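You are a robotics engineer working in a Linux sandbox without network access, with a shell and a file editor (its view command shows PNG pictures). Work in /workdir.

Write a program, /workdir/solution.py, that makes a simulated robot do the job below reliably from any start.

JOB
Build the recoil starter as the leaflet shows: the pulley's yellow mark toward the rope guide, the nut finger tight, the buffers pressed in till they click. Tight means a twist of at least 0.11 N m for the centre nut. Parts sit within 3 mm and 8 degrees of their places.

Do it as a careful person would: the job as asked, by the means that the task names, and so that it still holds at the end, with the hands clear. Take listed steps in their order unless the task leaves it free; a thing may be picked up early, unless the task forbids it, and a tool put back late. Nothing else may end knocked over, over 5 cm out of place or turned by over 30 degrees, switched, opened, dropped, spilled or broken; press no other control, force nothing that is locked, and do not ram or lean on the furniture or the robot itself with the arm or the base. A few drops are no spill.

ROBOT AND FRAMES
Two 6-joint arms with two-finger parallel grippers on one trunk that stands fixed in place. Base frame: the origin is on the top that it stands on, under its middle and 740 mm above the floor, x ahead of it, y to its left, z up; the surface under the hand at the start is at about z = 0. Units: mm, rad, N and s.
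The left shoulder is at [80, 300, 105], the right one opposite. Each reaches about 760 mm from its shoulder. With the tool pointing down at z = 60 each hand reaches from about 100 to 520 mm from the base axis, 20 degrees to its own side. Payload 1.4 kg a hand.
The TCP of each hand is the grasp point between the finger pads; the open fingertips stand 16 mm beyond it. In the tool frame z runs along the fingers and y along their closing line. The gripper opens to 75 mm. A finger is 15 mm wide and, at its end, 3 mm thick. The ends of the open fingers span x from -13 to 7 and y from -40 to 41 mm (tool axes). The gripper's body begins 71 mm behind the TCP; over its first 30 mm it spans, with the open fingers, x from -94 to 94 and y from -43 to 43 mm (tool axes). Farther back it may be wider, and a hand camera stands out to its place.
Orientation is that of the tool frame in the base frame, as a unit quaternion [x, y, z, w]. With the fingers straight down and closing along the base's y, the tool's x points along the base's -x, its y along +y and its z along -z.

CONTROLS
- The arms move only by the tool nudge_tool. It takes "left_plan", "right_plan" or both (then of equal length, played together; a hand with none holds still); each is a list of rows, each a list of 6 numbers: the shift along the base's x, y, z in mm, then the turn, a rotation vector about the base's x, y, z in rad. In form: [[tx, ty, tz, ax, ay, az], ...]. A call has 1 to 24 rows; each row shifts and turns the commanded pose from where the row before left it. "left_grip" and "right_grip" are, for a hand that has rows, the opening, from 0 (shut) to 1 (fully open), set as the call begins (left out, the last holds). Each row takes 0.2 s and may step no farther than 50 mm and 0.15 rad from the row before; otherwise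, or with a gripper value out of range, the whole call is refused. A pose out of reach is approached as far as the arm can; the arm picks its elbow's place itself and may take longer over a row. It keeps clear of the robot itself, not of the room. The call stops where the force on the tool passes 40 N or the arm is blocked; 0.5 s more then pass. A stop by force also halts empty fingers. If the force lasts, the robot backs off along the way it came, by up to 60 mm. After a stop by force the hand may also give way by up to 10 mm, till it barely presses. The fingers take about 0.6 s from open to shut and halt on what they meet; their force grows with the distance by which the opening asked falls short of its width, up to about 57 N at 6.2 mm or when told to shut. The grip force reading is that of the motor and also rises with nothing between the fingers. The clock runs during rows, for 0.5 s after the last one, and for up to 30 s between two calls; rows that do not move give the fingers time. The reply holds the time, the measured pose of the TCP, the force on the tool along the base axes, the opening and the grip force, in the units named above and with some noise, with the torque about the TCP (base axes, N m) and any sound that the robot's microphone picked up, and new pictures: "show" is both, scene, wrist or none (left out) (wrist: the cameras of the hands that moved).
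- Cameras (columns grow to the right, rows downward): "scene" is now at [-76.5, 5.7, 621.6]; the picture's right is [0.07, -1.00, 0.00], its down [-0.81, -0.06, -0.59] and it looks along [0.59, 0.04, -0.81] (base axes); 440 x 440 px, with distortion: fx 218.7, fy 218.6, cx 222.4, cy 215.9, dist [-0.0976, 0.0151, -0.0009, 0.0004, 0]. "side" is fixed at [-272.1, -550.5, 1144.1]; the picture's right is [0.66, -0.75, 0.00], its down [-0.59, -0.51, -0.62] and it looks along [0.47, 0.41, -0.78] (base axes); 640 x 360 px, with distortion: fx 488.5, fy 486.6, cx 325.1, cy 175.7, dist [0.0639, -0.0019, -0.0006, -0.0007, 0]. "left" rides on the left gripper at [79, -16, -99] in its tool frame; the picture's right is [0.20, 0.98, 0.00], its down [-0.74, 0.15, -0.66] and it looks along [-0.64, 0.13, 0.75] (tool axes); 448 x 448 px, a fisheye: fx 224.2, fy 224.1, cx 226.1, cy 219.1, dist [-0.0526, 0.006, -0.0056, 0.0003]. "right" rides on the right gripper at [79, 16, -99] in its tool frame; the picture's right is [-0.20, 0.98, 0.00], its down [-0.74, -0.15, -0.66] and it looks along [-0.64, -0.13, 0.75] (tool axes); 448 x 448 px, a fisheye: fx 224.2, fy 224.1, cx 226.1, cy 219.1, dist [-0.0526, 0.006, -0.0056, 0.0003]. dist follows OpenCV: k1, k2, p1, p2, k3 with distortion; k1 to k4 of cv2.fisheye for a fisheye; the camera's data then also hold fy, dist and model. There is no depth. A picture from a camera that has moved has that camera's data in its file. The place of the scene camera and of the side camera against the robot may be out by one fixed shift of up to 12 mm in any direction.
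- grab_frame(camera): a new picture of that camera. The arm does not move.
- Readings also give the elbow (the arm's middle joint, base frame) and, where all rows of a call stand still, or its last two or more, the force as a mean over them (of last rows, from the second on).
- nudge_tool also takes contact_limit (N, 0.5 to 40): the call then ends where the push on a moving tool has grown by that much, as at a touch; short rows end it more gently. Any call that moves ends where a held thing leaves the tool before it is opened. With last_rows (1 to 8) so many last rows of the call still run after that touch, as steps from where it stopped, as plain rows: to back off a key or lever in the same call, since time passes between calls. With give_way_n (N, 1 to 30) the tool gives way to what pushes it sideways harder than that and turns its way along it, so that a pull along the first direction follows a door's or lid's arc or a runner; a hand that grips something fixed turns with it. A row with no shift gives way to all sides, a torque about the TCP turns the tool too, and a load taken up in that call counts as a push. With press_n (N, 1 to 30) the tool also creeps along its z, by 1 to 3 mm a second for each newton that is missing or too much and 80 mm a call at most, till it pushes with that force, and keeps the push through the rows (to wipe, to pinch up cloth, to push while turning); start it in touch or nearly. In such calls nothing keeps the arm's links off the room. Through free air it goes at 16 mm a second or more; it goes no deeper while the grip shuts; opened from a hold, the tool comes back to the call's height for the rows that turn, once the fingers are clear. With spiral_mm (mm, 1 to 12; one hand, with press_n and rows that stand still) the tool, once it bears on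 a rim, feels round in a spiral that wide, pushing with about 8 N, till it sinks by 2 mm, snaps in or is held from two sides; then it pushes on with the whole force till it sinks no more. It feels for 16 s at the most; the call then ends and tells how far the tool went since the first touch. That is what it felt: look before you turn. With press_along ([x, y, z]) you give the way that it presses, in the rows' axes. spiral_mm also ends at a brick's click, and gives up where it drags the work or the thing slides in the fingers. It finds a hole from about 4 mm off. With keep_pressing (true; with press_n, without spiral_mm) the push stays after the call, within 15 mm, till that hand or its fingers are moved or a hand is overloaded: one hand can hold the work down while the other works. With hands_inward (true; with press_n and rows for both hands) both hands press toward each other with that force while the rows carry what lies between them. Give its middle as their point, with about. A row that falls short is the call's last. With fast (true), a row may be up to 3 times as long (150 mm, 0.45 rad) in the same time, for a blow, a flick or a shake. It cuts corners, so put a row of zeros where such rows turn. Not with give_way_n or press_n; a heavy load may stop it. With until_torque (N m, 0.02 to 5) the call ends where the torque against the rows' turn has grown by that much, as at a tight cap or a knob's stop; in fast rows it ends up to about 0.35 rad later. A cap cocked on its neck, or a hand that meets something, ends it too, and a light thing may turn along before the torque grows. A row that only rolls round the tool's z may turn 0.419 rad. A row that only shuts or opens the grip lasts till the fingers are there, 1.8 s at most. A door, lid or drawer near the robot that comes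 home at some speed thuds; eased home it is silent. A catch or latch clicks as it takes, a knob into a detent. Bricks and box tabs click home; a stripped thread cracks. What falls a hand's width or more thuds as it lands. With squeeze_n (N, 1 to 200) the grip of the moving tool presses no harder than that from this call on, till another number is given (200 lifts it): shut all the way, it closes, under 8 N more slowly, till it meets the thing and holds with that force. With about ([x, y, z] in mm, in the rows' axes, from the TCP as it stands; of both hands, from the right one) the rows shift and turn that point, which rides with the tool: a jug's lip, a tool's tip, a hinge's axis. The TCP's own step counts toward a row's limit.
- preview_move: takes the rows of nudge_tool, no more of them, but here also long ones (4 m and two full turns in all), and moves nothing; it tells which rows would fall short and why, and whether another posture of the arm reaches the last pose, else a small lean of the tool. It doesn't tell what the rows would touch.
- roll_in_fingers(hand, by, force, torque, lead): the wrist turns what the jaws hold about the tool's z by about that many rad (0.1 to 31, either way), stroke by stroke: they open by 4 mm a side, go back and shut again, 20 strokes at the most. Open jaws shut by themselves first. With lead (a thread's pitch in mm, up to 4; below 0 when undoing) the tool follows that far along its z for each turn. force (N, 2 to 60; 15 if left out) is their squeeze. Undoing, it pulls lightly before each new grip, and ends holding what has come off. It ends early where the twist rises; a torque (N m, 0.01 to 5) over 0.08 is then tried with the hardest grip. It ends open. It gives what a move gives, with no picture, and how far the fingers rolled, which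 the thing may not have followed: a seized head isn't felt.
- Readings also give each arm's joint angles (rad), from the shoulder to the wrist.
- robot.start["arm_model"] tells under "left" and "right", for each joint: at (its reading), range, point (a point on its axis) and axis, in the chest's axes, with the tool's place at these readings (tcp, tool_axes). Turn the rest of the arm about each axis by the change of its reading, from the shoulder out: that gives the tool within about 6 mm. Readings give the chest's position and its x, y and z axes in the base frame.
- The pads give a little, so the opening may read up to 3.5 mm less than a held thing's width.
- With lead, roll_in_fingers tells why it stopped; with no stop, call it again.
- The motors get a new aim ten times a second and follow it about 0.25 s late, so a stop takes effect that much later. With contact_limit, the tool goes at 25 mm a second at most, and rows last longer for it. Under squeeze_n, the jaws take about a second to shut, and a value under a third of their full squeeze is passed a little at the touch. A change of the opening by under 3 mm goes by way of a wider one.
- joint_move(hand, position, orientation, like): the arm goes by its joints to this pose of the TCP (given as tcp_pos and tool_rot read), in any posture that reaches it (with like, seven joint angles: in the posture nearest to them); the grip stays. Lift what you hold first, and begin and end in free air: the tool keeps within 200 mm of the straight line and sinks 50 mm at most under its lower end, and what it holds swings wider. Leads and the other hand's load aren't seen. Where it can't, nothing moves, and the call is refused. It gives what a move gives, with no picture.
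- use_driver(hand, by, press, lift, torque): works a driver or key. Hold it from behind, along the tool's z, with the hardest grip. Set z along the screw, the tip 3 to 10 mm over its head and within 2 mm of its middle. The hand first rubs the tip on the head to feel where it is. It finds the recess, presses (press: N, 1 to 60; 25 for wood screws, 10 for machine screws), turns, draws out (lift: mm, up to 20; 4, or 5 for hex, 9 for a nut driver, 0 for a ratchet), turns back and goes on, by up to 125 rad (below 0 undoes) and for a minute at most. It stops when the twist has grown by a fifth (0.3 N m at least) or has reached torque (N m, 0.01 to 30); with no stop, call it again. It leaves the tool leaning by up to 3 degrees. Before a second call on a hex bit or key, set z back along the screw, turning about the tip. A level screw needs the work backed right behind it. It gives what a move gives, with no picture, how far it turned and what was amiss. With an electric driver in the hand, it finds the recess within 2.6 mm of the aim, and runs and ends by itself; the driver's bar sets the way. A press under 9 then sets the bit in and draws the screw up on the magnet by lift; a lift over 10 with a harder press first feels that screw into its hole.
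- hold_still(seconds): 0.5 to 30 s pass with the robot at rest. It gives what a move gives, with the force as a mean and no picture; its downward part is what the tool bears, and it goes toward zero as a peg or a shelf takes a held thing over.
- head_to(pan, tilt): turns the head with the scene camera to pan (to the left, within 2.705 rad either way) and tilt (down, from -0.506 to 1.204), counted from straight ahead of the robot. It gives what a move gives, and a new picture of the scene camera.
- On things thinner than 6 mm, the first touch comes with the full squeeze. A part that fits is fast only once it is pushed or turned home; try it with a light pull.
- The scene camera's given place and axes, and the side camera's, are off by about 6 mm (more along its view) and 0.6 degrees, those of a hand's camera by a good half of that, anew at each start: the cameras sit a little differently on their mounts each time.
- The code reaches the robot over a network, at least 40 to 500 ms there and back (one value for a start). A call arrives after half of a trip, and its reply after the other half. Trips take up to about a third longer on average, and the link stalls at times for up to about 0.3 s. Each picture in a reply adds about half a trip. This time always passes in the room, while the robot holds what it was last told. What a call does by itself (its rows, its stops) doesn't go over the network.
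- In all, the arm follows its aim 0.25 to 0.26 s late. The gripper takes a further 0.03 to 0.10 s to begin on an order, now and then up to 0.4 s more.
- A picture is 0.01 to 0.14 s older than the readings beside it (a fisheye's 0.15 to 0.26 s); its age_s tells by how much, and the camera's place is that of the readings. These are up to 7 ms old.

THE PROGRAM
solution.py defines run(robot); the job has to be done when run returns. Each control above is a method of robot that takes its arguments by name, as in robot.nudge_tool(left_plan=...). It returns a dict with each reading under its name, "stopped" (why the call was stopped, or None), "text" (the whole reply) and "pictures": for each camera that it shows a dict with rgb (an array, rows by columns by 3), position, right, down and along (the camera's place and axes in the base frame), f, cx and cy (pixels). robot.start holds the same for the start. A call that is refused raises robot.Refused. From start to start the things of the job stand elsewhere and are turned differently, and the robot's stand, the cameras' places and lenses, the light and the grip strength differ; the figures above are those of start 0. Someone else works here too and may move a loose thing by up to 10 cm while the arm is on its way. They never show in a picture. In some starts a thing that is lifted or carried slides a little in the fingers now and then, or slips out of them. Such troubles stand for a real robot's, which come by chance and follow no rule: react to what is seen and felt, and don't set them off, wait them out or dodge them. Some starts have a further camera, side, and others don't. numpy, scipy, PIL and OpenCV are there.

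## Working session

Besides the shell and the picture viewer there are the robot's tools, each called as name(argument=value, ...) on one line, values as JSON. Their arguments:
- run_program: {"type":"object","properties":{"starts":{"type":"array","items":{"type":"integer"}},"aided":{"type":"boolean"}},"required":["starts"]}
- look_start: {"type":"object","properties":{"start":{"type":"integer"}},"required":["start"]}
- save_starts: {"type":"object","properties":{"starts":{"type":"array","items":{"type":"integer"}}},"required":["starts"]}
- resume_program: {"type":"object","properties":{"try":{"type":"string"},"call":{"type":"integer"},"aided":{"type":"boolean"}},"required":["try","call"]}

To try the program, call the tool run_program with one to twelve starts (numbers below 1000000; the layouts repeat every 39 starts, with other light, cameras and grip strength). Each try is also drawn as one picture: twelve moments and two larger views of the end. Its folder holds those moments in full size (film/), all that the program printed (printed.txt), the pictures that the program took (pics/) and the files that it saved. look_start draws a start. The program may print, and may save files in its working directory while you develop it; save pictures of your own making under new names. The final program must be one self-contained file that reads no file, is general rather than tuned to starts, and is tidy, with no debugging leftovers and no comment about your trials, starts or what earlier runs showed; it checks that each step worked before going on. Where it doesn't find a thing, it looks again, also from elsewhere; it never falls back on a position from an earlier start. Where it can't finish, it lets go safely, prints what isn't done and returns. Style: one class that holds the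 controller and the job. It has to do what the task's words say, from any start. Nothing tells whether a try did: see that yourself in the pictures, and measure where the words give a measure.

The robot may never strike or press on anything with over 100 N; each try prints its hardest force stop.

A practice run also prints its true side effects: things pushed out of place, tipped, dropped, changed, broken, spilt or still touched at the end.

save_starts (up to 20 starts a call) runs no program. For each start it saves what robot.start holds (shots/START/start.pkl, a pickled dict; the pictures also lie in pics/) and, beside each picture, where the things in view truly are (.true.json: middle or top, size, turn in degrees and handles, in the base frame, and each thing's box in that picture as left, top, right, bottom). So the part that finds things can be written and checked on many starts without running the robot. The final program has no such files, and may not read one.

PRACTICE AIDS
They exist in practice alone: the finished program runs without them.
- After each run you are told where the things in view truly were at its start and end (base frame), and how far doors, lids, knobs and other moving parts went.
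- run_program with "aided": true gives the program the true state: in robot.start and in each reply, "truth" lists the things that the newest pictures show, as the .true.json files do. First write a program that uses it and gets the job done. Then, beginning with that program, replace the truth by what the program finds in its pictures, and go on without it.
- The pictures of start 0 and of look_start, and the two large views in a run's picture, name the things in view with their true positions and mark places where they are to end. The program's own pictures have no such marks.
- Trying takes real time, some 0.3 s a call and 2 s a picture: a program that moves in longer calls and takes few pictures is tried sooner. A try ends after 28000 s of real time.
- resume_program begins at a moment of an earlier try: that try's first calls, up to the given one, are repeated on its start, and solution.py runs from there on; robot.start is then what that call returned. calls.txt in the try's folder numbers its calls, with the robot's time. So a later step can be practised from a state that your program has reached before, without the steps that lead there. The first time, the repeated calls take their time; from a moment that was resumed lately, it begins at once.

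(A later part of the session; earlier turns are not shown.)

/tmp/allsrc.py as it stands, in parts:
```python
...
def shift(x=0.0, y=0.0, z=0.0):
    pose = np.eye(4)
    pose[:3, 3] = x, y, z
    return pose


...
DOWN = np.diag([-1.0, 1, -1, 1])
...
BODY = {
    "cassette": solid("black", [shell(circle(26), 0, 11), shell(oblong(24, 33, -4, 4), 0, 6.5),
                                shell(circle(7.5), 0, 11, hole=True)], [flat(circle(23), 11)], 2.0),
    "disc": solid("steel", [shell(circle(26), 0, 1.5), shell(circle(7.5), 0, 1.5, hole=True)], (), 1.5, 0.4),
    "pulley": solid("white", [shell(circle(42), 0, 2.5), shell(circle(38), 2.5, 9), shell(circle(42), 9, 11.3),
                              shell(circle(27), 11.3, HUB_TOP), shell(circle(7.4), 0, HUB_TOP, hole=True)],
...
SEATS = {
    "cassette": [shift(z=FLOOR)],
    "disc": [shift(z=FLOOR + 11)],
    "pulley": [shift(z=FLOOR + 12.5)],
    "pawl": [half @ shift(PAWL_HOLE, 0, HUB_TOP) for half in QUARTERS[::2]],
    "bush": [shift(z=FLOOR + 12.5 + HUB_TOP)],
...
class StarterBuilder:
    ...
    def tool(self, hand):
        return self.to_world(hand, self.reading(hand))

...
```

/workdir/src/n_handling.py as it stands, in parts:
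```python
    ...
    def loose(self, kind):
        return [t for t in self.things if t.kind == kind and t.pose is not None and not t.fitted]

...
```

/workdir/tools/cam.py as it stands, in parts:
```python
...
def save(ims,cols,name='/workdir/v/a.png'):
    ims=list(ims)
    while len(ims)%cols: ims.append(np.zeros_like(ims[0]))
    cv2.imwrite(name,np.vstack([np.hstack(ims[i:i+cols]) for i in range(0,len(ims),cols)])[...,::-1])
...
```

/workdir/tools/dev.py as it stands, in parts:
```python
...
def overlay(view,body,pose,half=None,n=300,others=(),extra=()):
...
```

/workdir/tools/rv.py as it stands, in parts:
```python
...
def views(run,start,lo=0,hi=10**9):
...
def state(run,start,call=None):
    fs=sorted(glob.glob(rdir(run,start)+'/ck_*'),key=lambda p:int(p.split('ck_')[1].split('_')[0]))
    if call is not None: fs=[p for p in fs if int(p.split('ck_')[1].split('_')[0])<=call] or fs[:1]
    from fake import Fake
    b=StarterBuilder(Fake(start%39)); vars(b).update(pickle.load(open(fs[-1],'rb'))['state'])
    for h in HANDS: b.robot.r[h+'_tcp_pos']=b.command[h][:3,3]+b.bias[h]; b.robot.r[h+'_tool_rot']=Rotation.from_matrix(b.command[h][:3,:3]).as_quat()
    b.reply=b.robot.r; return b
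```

run_program(starts=[0,1,3,6,7,10,12,16,21,27,31,34], aided=true)

```text
start 0: the program ran to its end; ended at 903 s after 388 calls; force stops 0; side effects: none; picture: runs/034_start0/film.png
truly, at the start (base frame, mm): spring cassette middle [176.0, 130.0, 6.0], turned -106.0 degrees; spring cover disc middle [292.0, 203.0, 19.0], turned -60.0 degrees; rope pulley middle [407.0, 304.0, 13.0], turned 180.0 degrees; pawl middle [208.0, 5.0, 4.0], turned -99.0 degrees; pawl middle [173.0, -7.0, 4.0], turned 96.0 degrees; friction bush middle [490.0, 20.0, 5.0], turned 124.0 degrees; pawl retainer middle [290.0, 344.0, 6.0], turned 61.0 degrees; rope guide middle [432.0, 173.0, 9.0], turned -143.0 degrees; air baffle middle [439.0, -154.0, 8.0], turned -81.0 degrees; centre nut middle [380.0, -323.0, 6.0], turned -130.0 degrees; corner buffer middle [443.0, 36.0, 11.0], turned 110.0 degrees; corner buffer middle [359.0, -116.0, 9.0], turned -29.0 degrees; corner buffer middle [508.0, 82.0, 11.0], turned 66.0 degrees; corner buffer middle [433.0, -21.0, 11.0], turned 104.0 degrees; shim board middle [292.0, 203.0, 9.0], turned -60.0 degrees; starter parts board middle [249.0, -227.0, 12.0], turned -95.0 degrees
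truly, at the end (base frame, mm): spring cassette middle [340.0, 37.0, 28.0], turned -91.0 degrees; spring cover disc middle [340.0, 40.0, 34.0], turned -16.0 degrees; rope pulley middle [340.0, 40.0, 48.0], turned -92.0 degrees; pawl middle [278.0, -36.0, 22.0], turned -45.0 degrees; pawl middle [115.0, 10.0, 4.0], turned 92.0 degrees; friction bush middle [490.0, 20.0, 5.0], turned 124.0 degrees; pawl retainer middle [290.0, 344.0, 6.0], turned 61.0 degrees; rope guide middle [432.0, 173.0, 9.0], turned -143.0 degrees; air baffle middle [439.0, -154.0, 8.0], turned -81.0 degrees; centre nut middle [380.0, -323.0, 6.0], turned -130.0 degrees; corner buffer middle [443.0, 36.0, 11.0], turned 110.0 degrees; corner buffer middle [359.0, -116.0, 9.0], turned -29.0 degrees; corner buffer middle [508.0, 82.0, 11.0], turned 66.0 degrees; corner buffer middle [433.0, -21.0, 11.0], turned 104.0 degrees; cylinder barrel middle [255.0, -428.0, 30.0], turned -90.0 degrees; new piston middle [250.0, -520.0, 18.0], turned -90.0 degrees
Not finished: something is in the hand's way. Still to be fitted: pawl, bush, retainer, nut, guide, baffle, buffer.

start 1: the program ran to its end; ended at 710 s after 371 calls; force stops 0; side effects: none; picture: runs/034_start1/film.png
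truly, at the start (base frame, mm): spring cassette middle [407.0, 71.0, 6.0], turned 119.0 degrees; spring cover disc middle [230.0, 34.0, 19.0], turned -83.0 degrees; rope pulley middle [546.0, 136.0, 13.0], turned -102.0 degrees; pawl middle [128.0, -213.0, 4.0], turned -83.0 degrees; pawl middle [136.0, -118.0, 4.0], turned 92.0 degrees; friction bush middle [369.0, -360.0, 7.0], turned -106.0 degrees; pawl retainer middle [336.0, 211.0, 6.0], turned -176.0 degrees; rope guide middle [254.0, 154.0, 9.0], turned 104.0 degrees; air baffle middle [437.0, -356.0, 8.0], turned 93.0 degrees; centre nut middle [459.0, -184.0, 6.0], turned -116.0 degrees; corner buffer middle [507.0, -191.0, 11.0], turned -135.0 degrees; corner buffer middle [460.0, -87.0, 11.0], turned -54.0 degrees; corner buffer middle [221.0, -236.0, 11.0], turned -9.0 degrees; corner buffer middle [116.0, -496.0, 11.0], turned 31.0 degrees; starter parts board middle [275.0, -385.0, 12.0], turned -90.0 degrees; starter leaflet middle [639.0, -150.0, 133.0], turned -88.0 degrees
truly, at the end (base frame, mm): spring cassette middle [339.0, -163.0, 29.0], turned -98.0 degrees; spring cover disc middle [230.0, 34.0, 19.0], turned -83.0 degrees; rope pulley middle [546.0, 136.0, 13.0], turned -102.0 degrees; pawl middle [128.0, -213.0, 4.0], turned -83.0 degrees; pawl middle [136.0, -118.0, 4.0], turned 92.0 degrees; friction bush middle [369.0, -360.0, 7.0], turned -106.0 degrees; pawl retainer middle [336.0, 211.0, 6.0], turned -176.0 degrees; rope guide middle [254.0, 154.0, 9.0], turned 104.0 degrees; air baffle middle [437.0, -356.0, 8.0], turned 93.0 degrees; centre nut middle [459.0, -184.0, 6.0], turned -116.0 degrees; corner buffer middle [507.0, -191.0, 11.0], turned -135.0 degrees; corner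 buffer middle [460.0, -87.0, 11.0], turned -54.0 degrees; corner buffer middle [221.0, -236.0, 11.0], turned -9.0 degrees; corner buffer middle [116.0, -496.0, 11.0], turned 31.0 degrees; starter parts board middle [275.0, -385.0, 12.0], turned -90.0 degrees; cylinder barrel middle [255.0, -628.0, 30.0], turned -90.0 degrees
Not finished: the fingers have missed the cassette. Still to be fitted: cassette, disc, pulley, pawl, bush, retainer, nut, guide, baffle, buffer.

start 3: the program ran to its end; ended at 85 s after 41 calls; force stops 0; side effects: none; picture: runs/034_start3/film.png
truly, at the start (base frame, mm): spring cassette middle [291.0, 648.0, 6.0], turned -3.0 degrees; spring cover disc middle [324.0, 516.0, 19.0], turned -70.0 degrees; rope pulley middle [445.0, 533.0, 13.0], turned 115.0 degrees; pawl middle [119.0, 85.0, 4.0], turned -24.0 degrees; pawl middle [136.0, 254.0, 4.0], turned 148.0 degrees; friction bush middle [254.0, 1.0, 9.0], turned -177.0 degrees; pawl retainer middle [91.0, 487.0, 6.0], turned 74.0 degrees; rope guide middle [225.0, 577.0, 9.0], turned 7.0 degrees; air baffle middle [507.0, 14.0, 8.0], turned -101.0 degrees; centre nut middle [344.0, -29.0, 6.0], turned -90.0 degrees; corner buffer middle [283.0, 438.0, 11.0], turned -52.0 degrees; corner buffer middle [197.0, 383.0, 11.0], turned -166.0 degrees; corner buffer middle [446.0, 245.0, 11.0], turned -140.0 degrees; corner buffer middle [180.0, 208.0, 11.0], turned -99.0 degrees; copper head gasket middle [450.0, -250.0, 19.0], turned -90.0 degrees; cylinder head middle [345.0, -215.0, 11.0], turned -90.0 degrees
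truly, at the end (base frame, mm): spring cassette middle [291.0, 648.0, 6.0], turned -3.0 degrees; spring cover disc middle [324.0, 516.0, 19.0], turned -70.0 degrees; rope pulley middle [445.0, 533.0, 13.0], turned 115.0 degrees; pawl middle [119.0, 85.0, 4.0], turned -24.0 degrees; pawl middle [136.0, 254.0, 4.0], turned 148.0 degrees; friction bush middle [254.0, 1.0, 9.0], turned -177.0 degrees; rope guide middle [225.0, 577.0, 9.0], turned 7.0 degrees; air baffle middle [507.0, 14.0, 8.0], turned -101.0 degrees; centre nut middle [344.0, -29.0, 6.0], turned -90.0 degrees; corner buffer middle [283.0, 438.0, 11.0], turned -52.0 degrees; corner buffer middle [197.0, 383.0, 11.0], turned -166.0 degrees; corner buffer middle [446.0, 245.0, 11.0], turned -140.0 degrees; corner buffer middle [180.0, 208.0, 11.0], turned -99.0 degrees; piston pin middle [245.0, -292.0, 16.0], turned -90.0 degrees; pin rest middle [245.0, -292.0, 6.0], turned -90.0 degrees; new piston middle [250.0, -220.0, 18.0], turned -90.0 degrees
Not finished: the housing cannot be made out. Still to be fitted: cassette, disc, pulley, pawl, bush, retainer, nut, guide, baffle, buffer.

start 6: the program ran to its end; ended at 466 s after 180 calls; force stops 0; side effects: none; picture: runs/034_start6/film.png
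truly, at the start (base frame, mm): spring cassette middle [397.0, 282.0, 6.0], turned 149.0 degrees; spring cover disc middle [112.0, 13.0, 19.0], turned -110.0 degrees; rope pulley middle [413.0, -79.0, 13.0], turned 4.0 degrees; pawl middle [168.0, -132.0, 4.0], turned 116.0 degrees; pawl middle [397.0, 4.0, 4.0], turned -55.0 degrees; friction bush middle [312.0, -282.0, 8.0], turned -58.0 degrees; pawl retainer middle [349.0, 47.0, 6.0], turned 98.0 degrees; rope guide middle [351.0, 182.0, 9.0], turned -137.0 degrees; air baffle middle [370.0, -291.0, 8.0], turned -85.0 degrees; centre nut middle [409.0, -184.0, 6.0], turned -156.0 degrees; corner buffer middle [170.0, -186.0, 11.0], turned 175.0 degrees; corner buffer middle [179.0, -478.0, 11.0], turned -174.0 degrees; corner buffer middle [221.0, -203.0, 18.0], turned 127.0 degrees; corner buffer middle [179.0, -70.0, 11.0], turned 137.0 degrees; starter parts board middle [225.0, -335.0, 12.0], turned -90.0 degrees; starter leaflet middle [588.0, -92.0, 133.0], turned -89.0 degrees
truly, at the end (base frame, mm): spring cassette middle [290.0, -114.0, 28.0], turned -91.0 degrees; spring cover disc middle [112.0, 13.0, 19.0], turned -110.0 degrees; rope pulley middle [413.0, -79.0, 13.0], turned 4.0 degrees; pawl middle [168.0, -132.0, 4.0], turned 116.0 degrees; pawl middle [397.0, 4.0, 4.0], turned -55.0 degrees; friction bush middle [312.0, -282.0, 8.0], turned -58.0 degrees; pawl retainer middle [349.0, 47.0, 6.0], turned 98.0 degrees; rope guide middle [351.0, 182.0, 9.0], turned -137.0 degrees; air baffle middle [370.0, -291.0, 8.0], turned -85.0 degrees; centre nut middle [409.0, -184.0, 6.0], turned -156.0 degrees; corner buffer middle [170.0, -186.0, 11.0], turned 175.0 degrees; corner buffer middle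 [179.0, -478.0, 11.0], turned -174.0 degrees; corner buffer middle [221.0, -203.0, 18.0], turned 127.0 degrees; corner buffer middle [179.0, -70.0, 11.0], turned 137.0 degrees; starter parts board middle [225.0, -335.0, 12.0], turned -90.0 degrees; cylinder barrel middle [205.0, -578.0, 30.0], turned -90.0 degrees
Not finished: something is in the hand's way. Still to be fitted: cassette, disc, pulley, pawl, bush, retainer, nut, guide, baffle, buffer.

start 7: the program ran to its end; ended at 1012 s after 441 calls; force stops 0; side effects: none; picture: runs/034_start7/film.png
truly, at the start (base frame, mm): spring cassette middle [225.0, 172.0, 6.0], turned -132.0 degrees; spring cover disc middle [315.0, -7.0, 19.0], turned -76.0 degrees; rope pulley middle [340.0, 155.0, 13.0], turned 34.0 degrees; pawl middle [154.0, -194.0, 4.0], turned 69.0 degrees; pawl middle [119.0, -462.0, 4.0], turned 54.0 degrees; friction bush middle [135.0, -317.0, 5.0], turned -140.0 degrees; pawl retainer middle [444.0, 28.0, 6.0], turned 36.0 degrees; rope guide middle [377.0, -352.0, 9.0], turned 40.0 degrees; air baffle middle [465.0, -476.0, 8.0], turned 72.0 degrees; centre nut middle [343.0, -432.0, 6.0], turned -171.0 degrees; corner buffer middle [476.0, -103.0, 11.0], turned -4.0 degrees; corner buffer middle [381.0, -259.0, 11.0], turned 156.0 degrees; corner buffer middle [168.0, -59.0, 11.0], turned 29.0 degrees; corner buffer middle [479.0, -177.0, 11.0], turned 8.0 degrees; starter parts board middle [229.0, -383.0, 12.0], turned -83.0 degrees; starter leaflet middle [633.0, -119.0, 133.0], turned -87.0 degrees
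truly, at the end (base frame, mm): spring cassette middle [340.0, -164.0, 28.0], turned -91.0 degrees; spring cover disc middle [340.0, -160.0, 34.0], turned 109.0 degrees; rope pulley middle [340.0, -160.0, 48.0], turned -88.0 degrees; pawl middle [334.0, -144.0, 58.0], turned 95.0 degrees; pawl middle [347.0, -177.0, 58.0], turned -85.0 degrees; friction bush middle [135.0, -317.0, 5.0], turned -140.0 degrees; pawl retainer middle [444.0, 28.0, 6.0], turned 36.0 degrees; rope guide middle [377.0, -352.0, 9.0], turned 40.0 degrees; air baffle middle [465.0, -476.0, 8.0], turned 72.0 degrees; centre nut middle [343.0, -432.0, 6.0], turned -171.0 degrees; corner buffer middle [476.0, -103.0, 11.0], turned -4.0 degrees; corner buffer middle [381.0, -259.0, 11.0], turned 156.0 degrees; corner buffer middle [168.0, -59.0, 11.0], turned 29.0 degrees; corner buffer middle [479.0, -177.0, 11.0], turned 8.0 degrees; starter parts board middle [229.0, -383.0, 12.0], turned -83.0 degrees; cylinder barrel middle [255.0, -628.0, 30.0], turned -90.0 degrees
Not finished: no bush is to be found. Still to be fitted: bush, retainer, nut, guide, baffle, buffer.

start 10: the program ran to its end; ended at 716 s after 321 calls; force stops 0; side effects: none; picture: runs/034_start10/film.png
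truly, at the start (base frame, mm): spring cassette middle [405.0, 342.0, 6.0], turned 111.0 degrees; spring cover disc middle [198.0, 302.0, 19.0], turned -113.0 degrees; rope pulley middle [377.0, 446.0, 13.0], turned 97.0 degrees; pawl middle [148.0, 132.0, 4.0], turned 146.0 degrees; pawl middle [182.0, 52.0, 4.0], turned 178.0 degrees; friction bush middle [137.0, -30.0, 5.0], turned 73.0 degrees; pawl retainer middle [195.0, 458.0, 6.0], turned -25.0 degrees; rope guide middle [436.0, 247.0, 9.0], turned -8.0 degrees; air baffle middle [398.0, -117.0, 8.0], turned -82.0 degrees; centre nut middle [316.0, -131.0, 6.0], turned 111.0 degrees; corner buffer middle [62.0, -118.0, 11.0], turned -158.0 degrees; corner buffer middle [396.0, 251.0, 11.0], turned 162.0 degrees; corner buffer middle [455.0, 144.0, 11.0], turned 124.0 degrees; corner buffer middle [270.0, 39.0, 11.0], turned -135.0 degrees; base gasket middle [400.0, -360.0, 19.0], turned -90.0 degrees; gasket board middle [400.0, -405.0, 9.0], turned -90.0 degrees
truly, at the end (base frame, mm): spring cassette middle [290.0, 136.0, 28.0], turned -90.0 degrees; spring cover disc middle [290.0, 140.0, 34.0], turned -166.0 degrees; rope pulley middle [290.0, 140.0, 48.0], turned -90.0 degrees; pawl middle [354.0, 59.0, 22.0], turned 55.0 degrees; pawl middle [182.0, 52.0, 4.0], turned 178.0 degrees; friction bush middle [137.0, -30.0, 5.0], turned 73.0 degrees; pawl retainer middle [195.0, 458.0, 6.0], turned -25.0 degrees; rope guide middle [436.0, 247.0, 9.0], turned -8.0 degrees; air baffle middle [398.0, -117.0, 8.0], turned -82.0 degrees; centre nut middle [316.0, -131.0, 6.0], turned 111.0 degrees; corner buffer middle [62.0, -118.0, 11.0], turned -158.0 degrees; corner buffer middle [396.0, 251.0,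 11.0], turned 162.0 degrees; corner buffer middle [455.0, 144.0, 11.0], turned 124.0 degrees; corner buffer middle [270.0, 39.0, 11.0], turned -135.0 degrees; new piston middle [200.0, -420.0, 18.0], turned -90.0 degrees; cylinder barrel middle [205.0, -328.0, 30.0], turned -90.0 degrees
Not finished: the pawl is no longer in its place. Still to be fitted: pawl, bush, retainer, nut, guide, baffle, buffer.

start 12: the program ran to its end; ended at 680 s after 324 calls; force stops 0; side effects: none; picture: runs/034_start12/film.png
truly, at the start (base frame, mm): spring cassette middle [100.0, 33.0, 6.0], turned -164.0 degrees; spring cover disc middle [218.0, 237.0, 19.0], turned -91.0 degrees; rope pulley middle [292.0, 397.0, 13.0], turned 65.0 degrees; pawl middle [351.0, 152.0, 4.0], turned 23.0 degrees; pawl middle [-9.0, -196.0, 4.0], turned -14.0 degrees; friction bush middle [416.0, -34.0, 5.0], turned 146.0 degrees; pawl retainer middle [424.0, 28.0, 6.0], turned -154.0 degrees; rope guide middle [256.0, 302.0, 9.0], turned 102.0 degrees; air baffle middle [372.0, -224.0, 8.0], turned -89.0 degrees; centre nut middle [125.0, 6.0, 7.0], turned -155.0 degrees; corner buffer middle [235.0, 162.0, 11.0], turned 62.0 degrees; corner buffer middle [437.0, 121.0, 11.0], turned -133.0 degrees; corner buffer middle [129.0, -50.0, 11.0], turned -152.0 degrees; corner buffer middle [344.0, -70.0, 11.0], turned -97.0 degrees; base gasket middle [400.0, -460.0, 19.0], turned -90.0 degrees; shim board middle [218.0, 237.0, 9.0], turned -91.0 degrees
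truly, at the end (base frame, mm): spring cassette middle [290.0, 37.0, 28.0], turned -91.0 degrees; spring cover disc middle [290.0, 40.0, 34.0], turned 91.0 degrees; rope pulley middle [290.0, 40.0, 48.0], turned -91.0 degrees; pawl middle [295.0, 23.0, 58.0], turned -89.0 degrees; pawl middle [-9.0, -196.0, 4.0], turned -14.0 degrees; friction bush middle [416.0, -34.0, 5.0], turned 146.0 degrees; pawl retainer middle [424.0, 28.0, 6.0], turned -154.0 degrees; rope guide middle [256.0, 302.0, 9.0], turned 102.0 degrees; air baffle middle [372.0, -224.0, 8.0], turned -89.0 degrees; centre nut middle [125.0, 6.0, 7.0], turned -155.0 degrees; corner buffer middle [235.0, 162.0, 11.0], turned 62.0 degrees; corner buffer middle [437.0, 121.0, 11.0], turned -133.0 degrees; corner buffer middle [129.0, -50.0, 11.0], turned -152.0 degrees; corner buffer middle [344.0, -70.0, 11.0], turned -97.0 degrees; cylinder barrel middle [205.0, -428.0, 30.0], turned -90.0 degrees; new piston middle [200.0, -520.0, 18.0], turned -90.0 degrees
Not finished: there is no way to take the pawl. Still to be fitted: pawl, bush, retainer, nut, guide, baffle, buffer.

start 16: the program ran to its end; ended at 816 s after 338 calls; force stops 0; side effects: none; picture: runs/034_start16/film.png
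truly, at the start (base frame, mm): spring cassette middle [252.0, -187.0, 6.0], turned -128.0 degrees; spring cover disc middle [177.0, -16.0, 19.0], turned -48.0 degrees; rope pulley middle [184.0, 169.0, 13.0], turned 75.0 degrees; pawl middle [330.0, -246.0, 4.0], turned -153.0 degrees; pawl middle [606.0, -379.0, 4.0], turned -94.0 degrees; friction bush middle [557.0, -273.0, 5.0], turned -104.0 degrees; pawl retainer middle [99.0, -92.0, 6.0], turned 176.0 degrees; rope guide middle [249.0, 58.0, 9.0], turned 38.0 degrees; air baffle middle [642.0, -218.0, 8.0], turned -46.0 degrees; centre nut middle [443.0, -399.0, 6.0], turned 72.0 degrees; corner buffer middle [345.0, -401.0, 11.0], turned -112.0 degrees; corner buffer middle [467.0, 39.0, 11.0], turned -152.0 degrees; corner buffer middle [530.0, -97.0, 11.0], turned 133.0 degrees; corner buffer middle [584.0, -338.0, 11.0], turned 95.0 degrees; starter parts board middle [467.0, -290.0, 12.0], turned -45.0 degrees; cylinder barrel middle [624.0, -476.0, 30.0], turned -45.0 degrees
truly, at the end (base frame, mm): spring cassette middle [356.0, -88.0, 28.0], turned -46.0 degrees; spring cover disc middle [354.0, -85.0, 34.0], turned -34.0 degrees; rope pulley middle [353.0, -85.0, 48.0], turned -48.0 degrees; pawl middle [338.0, -77.0, 58.0], turned 130.0 degrees; pawl middle [606.0, -379.0, 4.0], turned -94.0 degrees; friction bush middle [557.0, -273.0, 5.0], turned -104.0 degrees; pawl retainer middle [99.0, -92.0, 6.0], turned 176.0 degrees; rope guide middle [249.0, 58.0, 9.0], turned 38.0 degrees; air baffle middle [642.0, -218.0, 8.0], turned -46.0 degrees; centre nut middle [443.0, -399.0, 6.0], turned 72.0 degrees; corner buffer middle [345.0, -401.0, 11.0], turned -112.0 degrees; corner buffer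 middle [467.0, 39.0, 11.0], turned -152.0 degrees; corner buffer middle [530.0, -97.0, 11.0], turned 133.0 degrees; corner buffer middle [298.0, -318.0, 9.0], turned -45.0 degrees; starter parts board middle [467.0, -290.0, 12.0], turned -45.0 degrees; shim board middle [175.0, -18.0, 9.0], turned -47.0 degrees
Not finished: there is no way to take the pawl. Still to be fitted: pawl, bush, retainer, nut, guide, baffle, buffer.

start 21: the program ran to its end; ended at 1277 s after 594 calls; force stops 0; side effects: none; picture: runs/034_start21/film.png
truly, at the start (base frame, mm): spring cassette middle [152.0, 185.0, 6.0], turned 92.0 degrees; spring cover disc middle [324.0, 146.0, 19.0], turned -87.0 degrees; rope pulley middle [331.0, 367.0, 13.0], turned 25.0 degrees; pawl middle [383.0, -269.0, 4.0], turned -81.0 degrees; pawl middle [134.0, 113.0, 4.0], turned 119.0 degrees; friction bush middle [359.0, -199.0, 5.0], turned 49.0 degrees; pawl retainer middle [152.0, 14.0, 6.0], turned -19.0 degrees; rope guide middle [432.0, -52.0, 9.0], turned 128.0 degrees; air baffle middle [513.0, -278.0, 8.0], turned -153.0 degrees; corner buffer middle [396.0, 118.0, 11.0], turned -103.0 degrees; corner buffer middle [483.0, -41.0, 11.0], turned -107.0 degrees; corner buffer middle [218.0, 23.0, 11.0], turned -48.0 degrees; corner buffer middle [93.0, -165.0, 11.0], turned 172.0 degrees; starter parts board middle [275.0, -235.0, 12.0], turned -90.0 degrees; shim board middle [324.0, 146.0, 9.0], turned -87.0 degrees; base gasket middle [450.0, -510.0, 19.0], turned -90.0 degrees
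truly, at the end (base frame, mm): spring cassette middle [340.0, -13.0, 28.0], turned -92.0 degrees; spring cover disc middle [340.0, -10.0, 34.0], turned 78.0 degrees; rope pulley middle [340.0, -10.0, 48.0], turned -90.0 degrees; pawl middle [346.0, -26.0, 58.0], turned -89.0 degrees; pawl middle [334.0, 7.0, 58.0], turned 89.0 degrees; friction bush middle [340.0, -10.0, 62.0], turned -23.0 degrees; pawl retainer middle [340.0, -9.0, 73.0], turned -64.0 degrees; air baffle middle [513.0, -278.0, 8.0], turned -153.0 degrees; corner buffer middle [406.0, 114.0, 9.0], turned -108.0 degrees; corner buffer middle [483.0, -41.0, 11.0], turned -107.0 degrees; corner buffer middle [218.0, 23.0, 11.0], turned -48.0 degrees; corner buffer middle [93.0, -165.0, 11.0], turned 172.0 degrees; cylinder barrel middle [255.0, -478.0, 30.0], turned -90.0 degrees; new piston middle [250.0, -570.0, 18.0], turned -90.0 degrees; starter parts board middle [275.0, -235.0, 12.0], turned -90.0 degrees; piston pin middle [245.0, -642.0, 16.0], turned -90.0 degrees
Not finished: there is no way to take the nut. Still to be fitted: nut, guide, baffle, buffer.

start 27: the program ran to its end; ended at 1077 s after 518 calls; force stops 0; side effects: none; picture: runs/034_start27/film.png
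truly, at the start (base frame, mm): spring cassette middle [254.0, 430.0, 6.0], turned -7.0 degrees; spring cover disc middle [259.0, 254.0, 19.0], turned -125.0 degrees; rope pulley middle [479.0, 161.0, 13.0], turned 6.0 degrees; pawl middle [130.0, 49.0, 4.0], turned -96.0 degrees; pawl middle [189.0, 125.0, 4.0], turned -79.0 degrees; pawl retainer middle [456.0, 327.0, 6.0], turned 119.0 degrees; rope guide middle [162.0, 277.0, 9.0], turned -29.0 degrees; air baffle middle [439.0, -198.0, 13.0], turned 10.0 degrees; centre nut middle [379.0, -156.0, 17.0], turned 136.0 degrees; corner buffer middle [463.0, 74.0, 11.0], turned 151.0 degrees; corner buffer middle [199.0, -18.0, 11.0], turned -164.0 degrees; corner buffer middle [400.0, -84.0, 11.0], turned 139.0 degrees; corner buffer middle [33.0, -75.0, 11.0], turned 162.0 degrees; base gasket middle [450.0, -410.0, 19.0], turned -90.0 degrees; shim board middle [259.0, 254.0, 9.0], turned -125.0 degrees; cylinder barrel middle [255.0, -378.0, 30.0], turned -90.0 degrees
truly, at the end (base frame, mm): spring cassette middle [340.0, 87.0, 28.0], turned -89.0 degrees; spring cover disc middle [340.0, 90.0, 34.0], turned 149.0 degrees; rope pulley middle [340.0, 90.0, 48.0], turned -91.0 degrees; pawl middle [275.0, 172.0, 22.0], turned -136.0 degrees; pawl middle [405.0, 168.0, 22.0], turned 165.0 degrees; friction bush middle [392.0, -155.0, 5.0], turned -112.0 degrees; pawl retainer middle [456.0, 327.0, 6.0], turned 119.0 degrees; rope guide middle [162.0, 277.0, 9.0], turned -29.0 degrees; air baffle middle [439.0, -198.0, 13.0], turned 10.0 degrees; centre nut middle [379.0, -156.0, 17.0], turned 136.0 degrees; corner buffer middle [463.0, 74.0, 11.0], turned 151.0 degrees; corner buffer middle [199.0, -18.0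, 11.0], turned -164.0 degrees; corner buffer middle [400.0, -84.0, 11.0], turned 139.0 degrees; corner buffer middle [33.0, -75.0, 11.0], turned 162.0 degrees; cylinder barrel middle [255.0, -378.0, 30.0], turned -90.0 degrees; new piston middle [250.0, -470.0, 18.0], turned -90.0 degrees
Not finished: something is in the hand's way. Still to be fitted: pawl, bush, retainer, nut, guide, baffle, buffer.

start 31: the program ran to its end; ended at 283 s after 110 calls; force stops 0; side effects: none; picture: runs/034_start31/film.png
truly, at the start (base frame, mm): spring cassette middle [154.0, 228.0, 6.0], turned 119.0 degrees; spring cover disc middle [126.0, 114.0, 19.0], turned -73.0 degrees; rope pulley middle [326.0, 355.0, 13.0], turned 178.0 degrees; pawl middle [424.0, 47.0, 4.0], turned 1.0 degrees; pawl middle [113.0, -105.0, 4.0], turned -46.0 degrees; friction bush middle [194.0, -89.0, 9.0], turned 0.0 degrees; pawl retainer middle [392.0, -59.0, 6.0], turned -67.0 degrees; rope guide middle [352.0, 187.0, 9.0], turned 112.0 degrees; air baffle middle [394.0, -205.0, 8.0], turned -174.0 degrees; centre nut middle [350.0, -262.0, 8.0], turned 166.0 degrees; corner buffer middle [410.0, -377.0, 11.0], turned 152.0 degrees; corner buffer middle [203.0, -313.0, 11.0], turned -52.0 degrees; corner buffer middle [449.0, -62.0, 11.0], turned 106.0 degrees; corner buffer middle [150.0, -15.0, 11.0], turned 28.0 degrees; base gasket middle [400.0, -460.0, 19.0], turned -90.0 degrees; starter parts board middle [225.0, -185.0, 12.0], turned -90.0 degrees
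truly, at the end (base frame, mm): spring cassette middle [154.0, 228.0, 6.0], turned 119.0 degrees; spring cover disc middle [126.0, 114.0, 19.0], turned -73.0 degrees; rope pulley middle [326.0, 355.0, 13.0], turned 178.0 degrees; pawl middle [424.0, 47.0, 4.0], turned 1.0 degrees; pawl middle [113.0, -105.0, 4.0], turned -46.0 degrees; friction bush middle [194.0, -89.0, 9.0], turned 0.0 degrees; pawl retainer middle [392.0, -59.0, 6.0], turned -67.0 degrees; rope guide middle [352.0, 187.0, 9.0], turned 112.0 degrees; air baffle middle [394.0, -205.0, 8.0], turned -174.0 degrees; centre nut middle [350.0, -262.0, 8.0], turned 166.0 degrees; corner buffer middle [410.0, -377.0, 11.0], turned 152.0 degrees; corner buffer middle [203.0, -313.0, 11.0], turned -52.0 degrees; corner buffer middle [449.0, -62.0, 11.0], turned 106.0 degrees; corner buffer middle [150.0, -15.0, 11.0], turned 28.0 degrees; cylinder barrel middle [205.0, -428.0, 30.0], turned -90.0 degrees; new piston middle [200.0, -520.0, 18.0], turned -90.0 degrees
Not finished: there is no clear way. Still to be fitted: cassette, disc, pulley, pawl, bush, retainer, nut, guide, baffle, buffer.

start 34: the program ran to its end; ended at 896 s after 444 calls; force stops 0; side effects: none; picture: runs/034_start34/film.png
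truly, at the start (base frame, mm): spring cassette middle [176.0, 207.0, 6.0], turned 113.0 degrees; spring cover disc middle [119.0, 7.0, 19.0], turned -114.0 degrees; rope pulley middle [330.0, 116.0, 13.0], turned 97.0 degrees; pawl middle [406.0, -49.0, 4.0], turned -8.0 degrees; pawl middle [96.0, -65.0, 4.0], turned -100.0 degrees; friction bush middle [282.0, -439.0, 5.0], turned -176.0 degrees; pawl retainer middle [407.0, -12.0, 6.0], turned 41.0 degrees; rope guide middle [432.0, -118.0, 9.0], turned -37.0 degrees; air baffle middle [404.0, -320.0, 8.0], turned -79.0 degrees; centre nut middle [201.0, -100.0, 6.0], turned -75.0 degrees; corner buffer middle [186.0, -224.0, 11.0], turned -153.0 degrees; corner buffer middle [204.0, 7.0, 11.0], turned -5.0 degrees; corner buffer middle [401.0, -190.0, 11.0], turned -108.0 degrees; corner buffer middle [129.0, -298.0, 11.0], turned 88.0 degrees; starter parts board middle [225.0, -335.0, 12.0], turned -90.0 degrees; starter leaflet middle [597.0, -136.0, 133.0], turned -90.0 degrees
truly, at the end (base frame, mm): spring cassette middle [290.0, -113.0, 29.0], turned -81.0 degrees; spring cover disc middle [119.0, 7.0, 19.0], turned -114.0 degrees; rope pulley middle [330.0, 116.0, 13.0], turned 97.0 degrees; pawl middle [406.0, -49.0, 4.0], turned -8.0 degrees; pawl middle [96.0, -65.0, 4.0], turned -100.0 degrees; friction bush middle [282.0, -439.0, 5.0], turned -176.0 degrees; pawl retainer middle [407.0, -12.0, 6.0], turned 41.0 degrees; rope guide middle [432.0, -118.0, 9.0], turned -37.0 degrees; air baffle middle [404.0, -320.0, 8.0], turned -79.0 degrees; centre nut middle [201.0, -100.0, 6.0], turned -75.0 degrees; corner buffer middle [186.0, -224.0, 11.0], turned -153.0 degrees; corner buffer middle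 [204.0, 7.0, 11.0], turned -5.0 degrees; corner buffer middle [401.0, -190.0, 11.0], turned -108.0 degrees; corner buffer middle [129.0, -298.0, 11.0], turned 88.0 degrees; starter parts board middle [225.0, -335.0, 12.0], turned -90.0 degrees; cylinder barrel middle [205.0, -578.0, 30.0], turned -90.0 degrees
Not finished: the cassette does not come to sit right. Still to be fitted: cassette, disc, pulley, pawl, bush, retainer, nut, guide, baffle, buffer.
```

```bash
cd /workdir; sed -i "s/r.replace('the ','')\[:28\]/r.replace('the ','').replace('something is in hand','hand').replace('is no longer in its place','gone').replace('fingers have ','')[:28]/" sm; ./sm 34
```

```text
0: cas@78:s dis@119:s pul@157:s paw@195:l<205 missed pawl>lsls<300 hand's way>s<321 hand's way>s<343 hand's way>s<363 hand's way>s<383 hand's way> END c388 p81 left=12  cpu 116.41
1: cas@75:ssssss<267 missed cassette>ss<323 missed cassette>s<338 missed cassette>s<353 missed cassette>s<368 missed cassette> END c371 p68 left=16  cpu 91.44
3: END c41 p15 left=16  cpu 8.23
6: cas@74:ss<118 missed cassette>s<132 hand's way>s<147 hand's way>s<161 hand's way>s<177 hand's way> END c180 p48 left=16  cpu 63.34
7: cas@74:s<79 cassette gone>bs dis@155:s pul@195:s paw@233:lssls<339 hand's way>ss<414 no bush is to be found><420 no bush is to be found><426 no bush is to be found><432 no bush is to be found><438 no bush is to be found> END c441 p100 left=11  cpu 122.76
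10: cas@78:s dis@118:s<126 missed disc>s pul@172:s paw@215:ls<246 pawl gone>s<261 pawl gone>s<275 pawl gone>s<289 pawl gone>s<303 pawl gone>s<317 pawl gone> END c321 p72 left=13  cpu 102.44
12: cas@78:s dis@117:s pul@159:s paw@197:ls...l<283 pawl gone>l<299 pawl gone>X!X!X!X! END c324 p69 left=12  cpu 93.09
16: cas@72:s dis@120:s pul@171:s. paw@219:lsX buf@273:b paw@291:X!X!X!X!X!X nut@335:X! END c338 p86 left=12  cpu 114.60
21: cas@76:s dis@119:s pul@159:s paw@197:ls..ls..... pul@365:s paw@381:ss pul@418:s paw@432:ss<452 pawl gone> bus@463:s ret@528:s nut@562:X!X!X!X!X! END c594 p130 left=9  cpu 134.32
27: cas@76:s dis@118:s pul@153:s paw@196:ls<232 hand's way>s<247 hand's way>s<262 hand's way>ls.slls<419 hand's way>l pul@445:s paw@470:l<483 hand's way>l<511 hand's way> END c518 p106 left=12  cpu 162.92
31: cas@78:s<78 there is no clear way>s<85 there is no clear way>s<92 there is no clear way>s<99 there is no clear way>s<106 there is no clear way> END c110 p39 left=16  cpu 60.46
34: cas@77:ssss<195 missed cassette>ss<255 missed cassette>sss<347 missed cassette>s<362 missed cassette>ss END c444 p73 left=16  cpu 99.58
```

```bash
cd /workdir && for s in 1 34 6; do echo == $s; W=125 ./lg 34 $s 70| grep -v '] pulley\|lower\|CK\|clutter\|leaflet' | head -17; done; cat > /tmp/b.py <<'E'
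from rv import *
ims=[]
for r,s in ((34,1),(34,34),(34,6)):
    V=views(r,s,70,112); print([v.call for v in V]); b=state(r,s,70); c=b.loose('cassette')[0].pose; row=[]
    for k,v in enumerate(V[:6]):
        P=c if k<3 else v.tool@shift(z=18)@DOWN if k==3 else v.housing@SEATS['cassette'][0]
        if k: row.append(overlay(v,BODY['cassette'] if k!=3 else BODY['nut'],P,half=65 if k!=3 else 75,n=250))
    ims.append(np.hstack((row+[0*row[0]]*5)[:5]))
Image.fromarray(np.vstack(ims)).save('v/a.png')
E
./py /tmp/b.py
```

```text
== 1
[c70] survey saved
[c75] located cassette 0.60 [413.27 63.66 4.21] tilt 0.40 [([407,71,6],119,0)]
[c75] misfit cassette [ 70.68 225.78 -23.81 -0.5 0.23 -151.45]
[c75] plan cassette 3.50 [('r',0,'b',26,[0,0,108],64),('r',1,'s',26,[0,0,-68],64)]
[c80] hover 0.40 178 [ 0.55 0.1 -0.38 -0.05 -0.21 1.86]
[c85] gripped 50.00 33.10 [ 0.19 0.03 -0.27 -0. 0.33 -0.28]
[c90] in hand 0.33 158 [-1.23 -0.13 -0.36 -0.52 -0.29 -0.02] gap 50.00
[c113] insert cassette 0.00 0.00 0.29
[c120] located cassette 0.42 [ 344.92 -161.82 26.58] tilt 0.92 [([340,-164,28],-92,0)]
[c120] misfit cassette [ -0.02 -0.02 -1.43 -1.34 -0.21 166.85]
[c120] plan cassette 3.50 [('r',0,'b',56,[0,0,-81],64),('r',1,'s',56,[0,0,96],64)]
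[c123] hover 0.31 136 [-0.26 -0.26 -0.1 0.05 0.05 0.17]
[c127] gripped 50.70 33.10 [-0.38 -0.59 0.89 0.49 0.18 -0.2 ]
[c131] in hand 0.34 167 [-0.43 -0.18 0.13 -0.47 1.04 0.15] gap 50.70
[c149] insert cassette 0.00 0.00 1.39
[c157] located cassette 0.37 [ 347.76 -167.29 28.09] tilt 1.39 [([339,-157,29],102,4)]
[c157] misfit cassette [ 0.4 -0.35 0.16 1.44 -0.23 63.03]
== 34
[c72] survey saved
[c77] located cassette 0.67 [161.18 207.35 3.69] tilt 0.33 [([176,207,6],113,0)]
[c77] misfit cassette [-111.41 313.78 -24.32 -0.28 0.37 -156.26]
[c77] plan cassette 3.90 [('l',0,'b',32,[0,0,-49],64),('l',1,'s',32,[0,0,107],64)]
[c79] hover 0.50 179 [-0.11 0.61 -0.35 0.11 -0.02 1.89]
[c83] gripped 50.40 32.70 [ 0.03 -0.53 0.23 -0.07 0.17 -0.14]
[c87] in hand 0.37 168 [-0.35 0.05 -0.28 -0.01 -0.99 -0.77] gap 50.40
[c101] insert cassette 0.00 0.00 0.34
[c112] located cassette 0.48 [ 273.8 -107.01 27.09] tilt 0.61 [([290,-114,28],-91,0)]
[c112] misfit cassette [ -0.06 -0.9 -0.91 0.94 0.12 -179.32]
[c112] plan cassette 3.40 [('r',0,'b',50,[0,0,-102],64),('r',1,'s',50,[0,0,61],64)]
[c114] hover 0.33 136 [-0.23 0.82 -0.11 0.06 -0.01 0.21]
[c118] gripped 50.50 32.80 [ 0.02 -0.83 0.14 0.25 -0.11 0.03]
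[c122] in hand 0.38 167 [-0.47 0.1 0.22 -0.19 1.27 -0.11] gap 50.50
[c142] insert cassette 0.00 0.00 0.53
[c150] located cassette 0.49 [ 274.68 -106.49 28.95] tilt 1.60 [([290,-107,30],88,4)]
[c150] misfit cassette [ 0.18 -0.19 0.86 0.64 -2.32 171.72]
== 6
[c70] survey saved
[c74] located cassette 0.62 [398.03 278.39 4.67] tilt 0.96 [([397,282,6],149,0)]
[c74] misfit cassette [ 114.1 388.21 -23.36 -1.16 -0.07 -120.8 ]
[c74] plan cassette 4.10 [('l',0,'b',31,[-7,10,-56],64),('l',1,'s',31,[2,-12,101],64)]
[c76] hover 0.62 185 [-1.26 0.11 -0.18 0.02 0.02 0.76]
[c80] gripped 50.50 31.50 [ 0.2 -0. -0.19 0.2 0.17 0.09]
[c84] in hand 0.44 176 [-0.55 -0.04 -0.37 -0.02 -1.4 -0.45] gap 50.50
[c98] insert cassette 0.00 0.00 0.22
[c109] located cassette 0.48 [ 289.8 -111.74 26.47] tilt 1.00 [([290,-113,28],-89,0)]
[c109] misfit cassette [-0.41 0.42 -1.59 -0.7 -0.84 83.01]
[c109] plan cassette 3.40 [('r',0,'b',20,[0,0,-24],64),('r',1,'s',20,[0,0,-102],64)]
[c111] hover 0.45 114 [-0.19 -1.13 -0.13 0.01 0.05 0.89]
[c116] gripped 61.80 32.10 [-0.07 -0.18 -0.81 -0.14 0.18 -0.18]
[c118] TROUBLE the fingers have missed the cassette
[c125] located cassette 0.49 [ 289.6 -113.3 27.34] tilt 0.29 [([290,-113,28],-91,0)]
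[c125] misfit cassette [-0.27 0.1 -0.67 -0.13 -0.27 61.46]
[c125] plan cassette 3.50 [('r',0,'b',20,[0,0,-43],64),('r',1,'s',20,[0,0,-102],64)]
[70, 72, 75, 80, 90]
[70, 72, 74, 77, 79, 87, 109, 112]
[70, 72, 74, 76, 84, 106, 109, 111]
```

View /workdir/v/a.png

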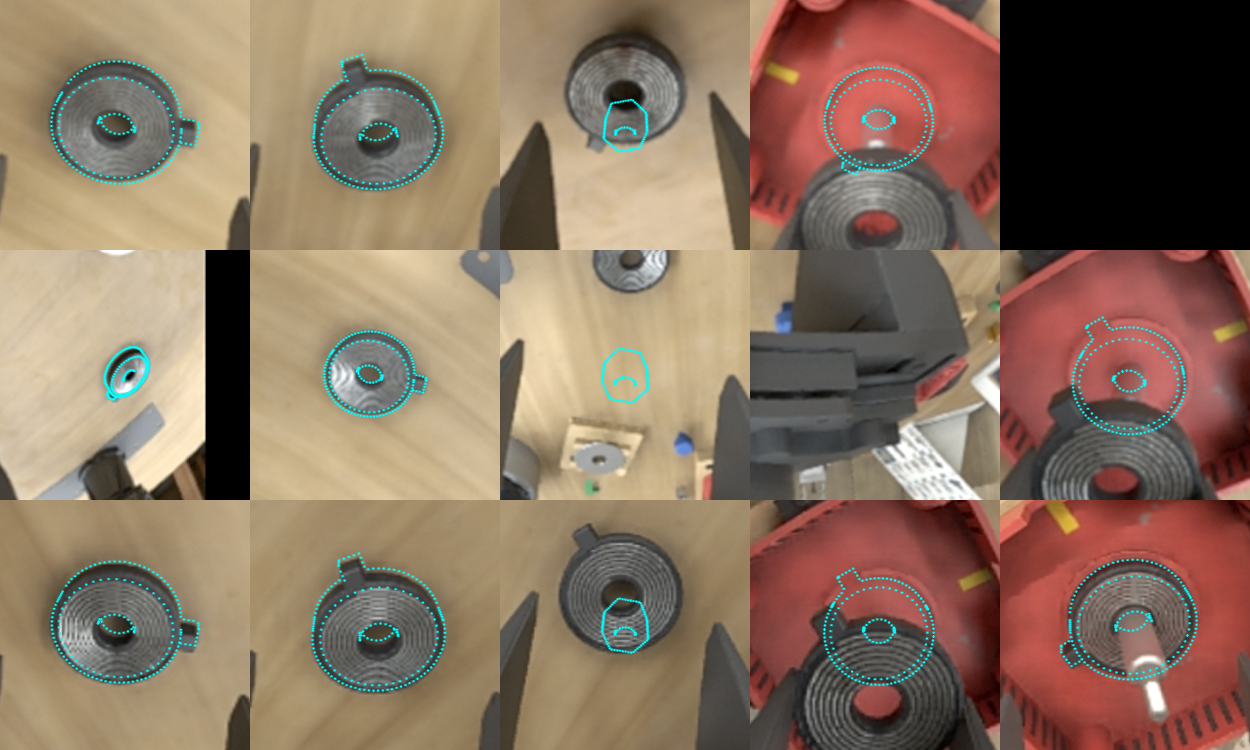

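```bash
cd /workdir && f() { echo == $1; W=${4:-150} ./lg 34 $1 $2| grep -v '] pulley\|lower\|CK\|clutter\|leaflet\|misfit' | head -$3; }; f 0 195 4; f 0 284 5;  f 10 240 5; f 27 218 5; f 27 405 4;  f 7 325 5; f 12 275 12; for a in "0 294 300" "27 226 232" "7 333 339"; do set -- $a; for h in left right; do ./rw 34 $1 $h $3 $3 | sed 's/finger_gap.*//' | grep "{'plan"; done; done; cat runs/034_start3/log.txt | cut -c1-120
```

```text
== 0
[c195] located pawl 0.59 [186.45 -9.45 5.13] tilt 90.34 [([208,5,4],-99,90),([173,-7,4],96,90)]
[c195] plan pawl 10.60 [('r',0,'b',4,[-14,-6,23],20),('r',60,'l',4,[-3,15,-79],16),('r',60,'l',16,[48,-14,-1],36.5),('r',1,'s',16,[9,40,-104],36.5)]
[c199] hover 0.68 77 [ 0.12 -0.56 -0.02 -0.01 0.04 -0.75]
[c203] gripped 16.30 34.00 [-0.33 -0.28 0.44 -0.21 0.17 0.26]
== 0
[c290] located pawl 0.56 [291.91 -39.46 22.73] tilt 90.06 [([278,-36,22],-45,90),([115,10,4],92,90)]
[c290] plan pawl 7.20 [('l',0,'b',21,[-17,39,-51],36.5),('l',1,'s',21,[39,-32,-33],36.5)]
[c295] hover 0.50 95 [ 0.96 2.41 0.01 -0.02 0.01 1.75]
[c300] TROUBLE something is in the hand's way
[c311] located pawl 0.58 [291.84 -39.44 22.83] tilt 90.02 [([278,-36,22],-45,90),([115,10,4],92,90)]
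== 10
[c242] located pawl 0.68 [345.31 62.17 21.96] tilt 89.94 [([354,59,22],55,90),([182,52,4],178,90)]
[c242] plan pawl 6.60 [('r',0,'b',20,[-15,44,-56],36.5),('r',1,'s',20,[30,35,45],36.5)]
[c246] hover 0.31 85 [-5.38 2.47 0.02 0.01 0.01 -0.28]
[c246] TROUBLE the pawl is no longer in its place
[c256] located pawl 0.65 [345.03 61.4 21.78] tilt 89.85 [([354,59,22],55,90),([182,52,4],178,90)]
== 27
[c220] located pawl 0.67 [413.78 12.84 23.17] tilt 89.84 [([130,49,4],-96,90),([402,10,22],44,90)]
[c220] plan pawl 6.90 [('r',0,'b',20,[-12,44,-60],36.5),('r',1,'s',20,[22,40,57],36.5)]
[c225] hover 0.68 95 [-0.91 0.38 0.01 0.02 0.01 1.38]
[c232] TROUBLE something is in the hand's way
[c239] located pawl 0.64 [413.13 13.31 22.33] tilt 89.58 [([130,49,4],-96,90),([402,10,22],43,90)]
== 27
[c410] located pawl 0.58 [287.71 14.18 23.1 ] tilt 90.07 [([275,13,22],-35,90),([406,168,22],166,90)]
[c410] plan pawl 7.80 [('l',0,'b',21,[-22,36,-42],36.5),('l',1,'s',21,[30,-41,-49],36.5)]
[c415] hover 0.63 84 [-0.37 4.41 -0.01 -0.03 0.01 1.76]
[c419] TROUBLE something is in the hand's way
== 7
[c329] located pawl 0.62 [406.64 -78.61 21.91] tilt 83.39 [([404,-84,22],153,90),([346,-177,58],-86,0)]
[c329] plan pawl 6.20 [('l',0,'b',19,[-11,-43,94],36.5),('l',1,'s',19,[40,-10,-12],36.5)]
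[c333] hover 0.55 94 [-0.77 -0.12 0.02 -0.01 0.01 0.47]
[c339] TROUBLE something is in the hand's way
[c349] located pawl 0.67 [403.16 -76.44 22.87] tilt 83.31 [([402,-83,22],156,90),([346,-177,58],-86,0)]
== 12
[c278] located pawl 0.54 [ -3.55 -193.83 6.61] tilt 90.70 [([295,23,58],-89,0),([-9,-196,4],-14,90)]
[c278] plan pawl 11.20 [('l',0,'b',2,[-4,24,-83],20),('l',38,'l',2,[-15,-3,12],20),('l',38,'l',20,[-19,-42,75],36.5),('l',1,'s',20,[39,-24,-27],36.5)]
[c283] hover 0.03 25 [-0.2 0.3 0. 0. 0. -0.06]
[c283] TROUBLE the pawl is no longer in its place
[c292] located pawl 0.53 [ -3.61 -193.96 6.04] tilt 91.01 [([295,23,58],-89,0),([-9,-196,4],-14,90)]
[c292] plan pawl 11.50 [('l',0,'b',2,[-5,24,-81],20),('l',38,'l',2,[-15,-3,12],20),('l',38,'l',20,[-19,-42,75],36.5),('l',1,'s',20,[39,-24,-27],36.5)]
[c299] hover 0.01 5 [ 0. 0.02 -0. 0. -0. -0. ]
[c299] TROUBLE the pawl is no longer in its place
[c308] located pawl 0.53 [ -3.33 -194.21 5.82] tilt 91.38 [([295,23,58],-89,0),([-9,-196,4],-14,90)]
[c308] plan pawl inf []
[c308] TROUBLE there is no way to take the pawl
[c313] located pawl 0.53 [ -3.54 -193.8 5.32] tilt 94.45 [([295,23,58],-89,0),([-9,-196,4],-14,90)]
300 {'plan': ([0.51,-0.21,-6.31,0.0,0.0,0.0],3)} tcp_pos: [281.2,-36.3,47.0] wrist_force: [-0.8,1.1,7.3] torque: [-0.63,0.45,-0.23] 
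232 {'plan': ([-0.46,-0.13,-4.03,0.0,0.0,0.0],2)} tcp_pos: [407.5,1.9,33.6] wrist_force: [1.4,-0.6,9.7] torque: [-0.98,-0.46,0.17] 
339 {'plan': ([-3.3,1.17,-4.26,0.01,0.03,-0.01],2)} tcp_pos: [413.0,-73.6,41.8] wrist_force: [1.2,-1.3,1.3] torque: [-0.03,-0.02,0.04] 
[c6 p1 t16]   housing left 0.46 457 [ 0.    0.   -4.74 -1.21  4.75 -0.05]
[c8 p2 t18]   housing left 0.45 457 [ 0.17  1.14  0.67 -0.06  0.13  0.04]
[c10 p3 t21]   housing left 0.46 371 [ 6.64 -1.24  1.67 -0.03  0.09  0.15]
[c13 p4 t29]   housing left 0.51 361 [ 1.53  5.42  1.35 -0.34 -0.28 -0.4 ]
[c15 p5 t33]   housing left 0.43 433 [-1.4  -0.67 -0.14  0.72 -0.01  0.19]
[c17 p6 t36]   housing left 0.46 453 [-0.95 -0.47 -1.05  0.12  0.76 -0.03]
[c19 p7 t40]   housing left 0.51 374 [ 1.41  0.77  1.28 -0.08 -0.46  0.33]
[c21 p8 t43]   housing left 0.44 403 [ 1.75  0.13 -0.04 -0.25  0.7  -0.04]
[c21 p8 t43] mount left 0.79 [ 4.05 -2.82 -4.12  0.02 -0.    0.  ]
[c24 p9 t53]   housing left 0.29 71 [-0.03 -0.33  0.42  0.09  0.01  0.03]
[c26 p10 t54]   housing left 0.37 173 [-0.31 -1.01  0.4   0.15  0.08 -0.14]
[c28 p11 t56]   housing left 0.39 68 [-0.66  0.03 -0.29 -0.01  0.05 -0.04]
[c31 p12 t64]   housing left 0.35 269 [ 2.07 -0.59  1.44 -0.21  0.17  0.05]
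[c33 p13 t66]   housing left 0.38 341 [-0.1  -0.09 -1.81 -0.32  0.21  0.22]
[c35 p14 t70]   housing left 0.44 112 [-0.37 -0.46 -0.29  0.08  0.11  0.24]
[c37 p15 t74]   housing left 0.45 302 [-0.04 -0.55  0.13  0.    0.05  0.15]
[c41 p15 t85] END [('cassette', False), ('disc', False), ('pulley', False), ('pawl', False), ('pawl', False), ('bush', F
```

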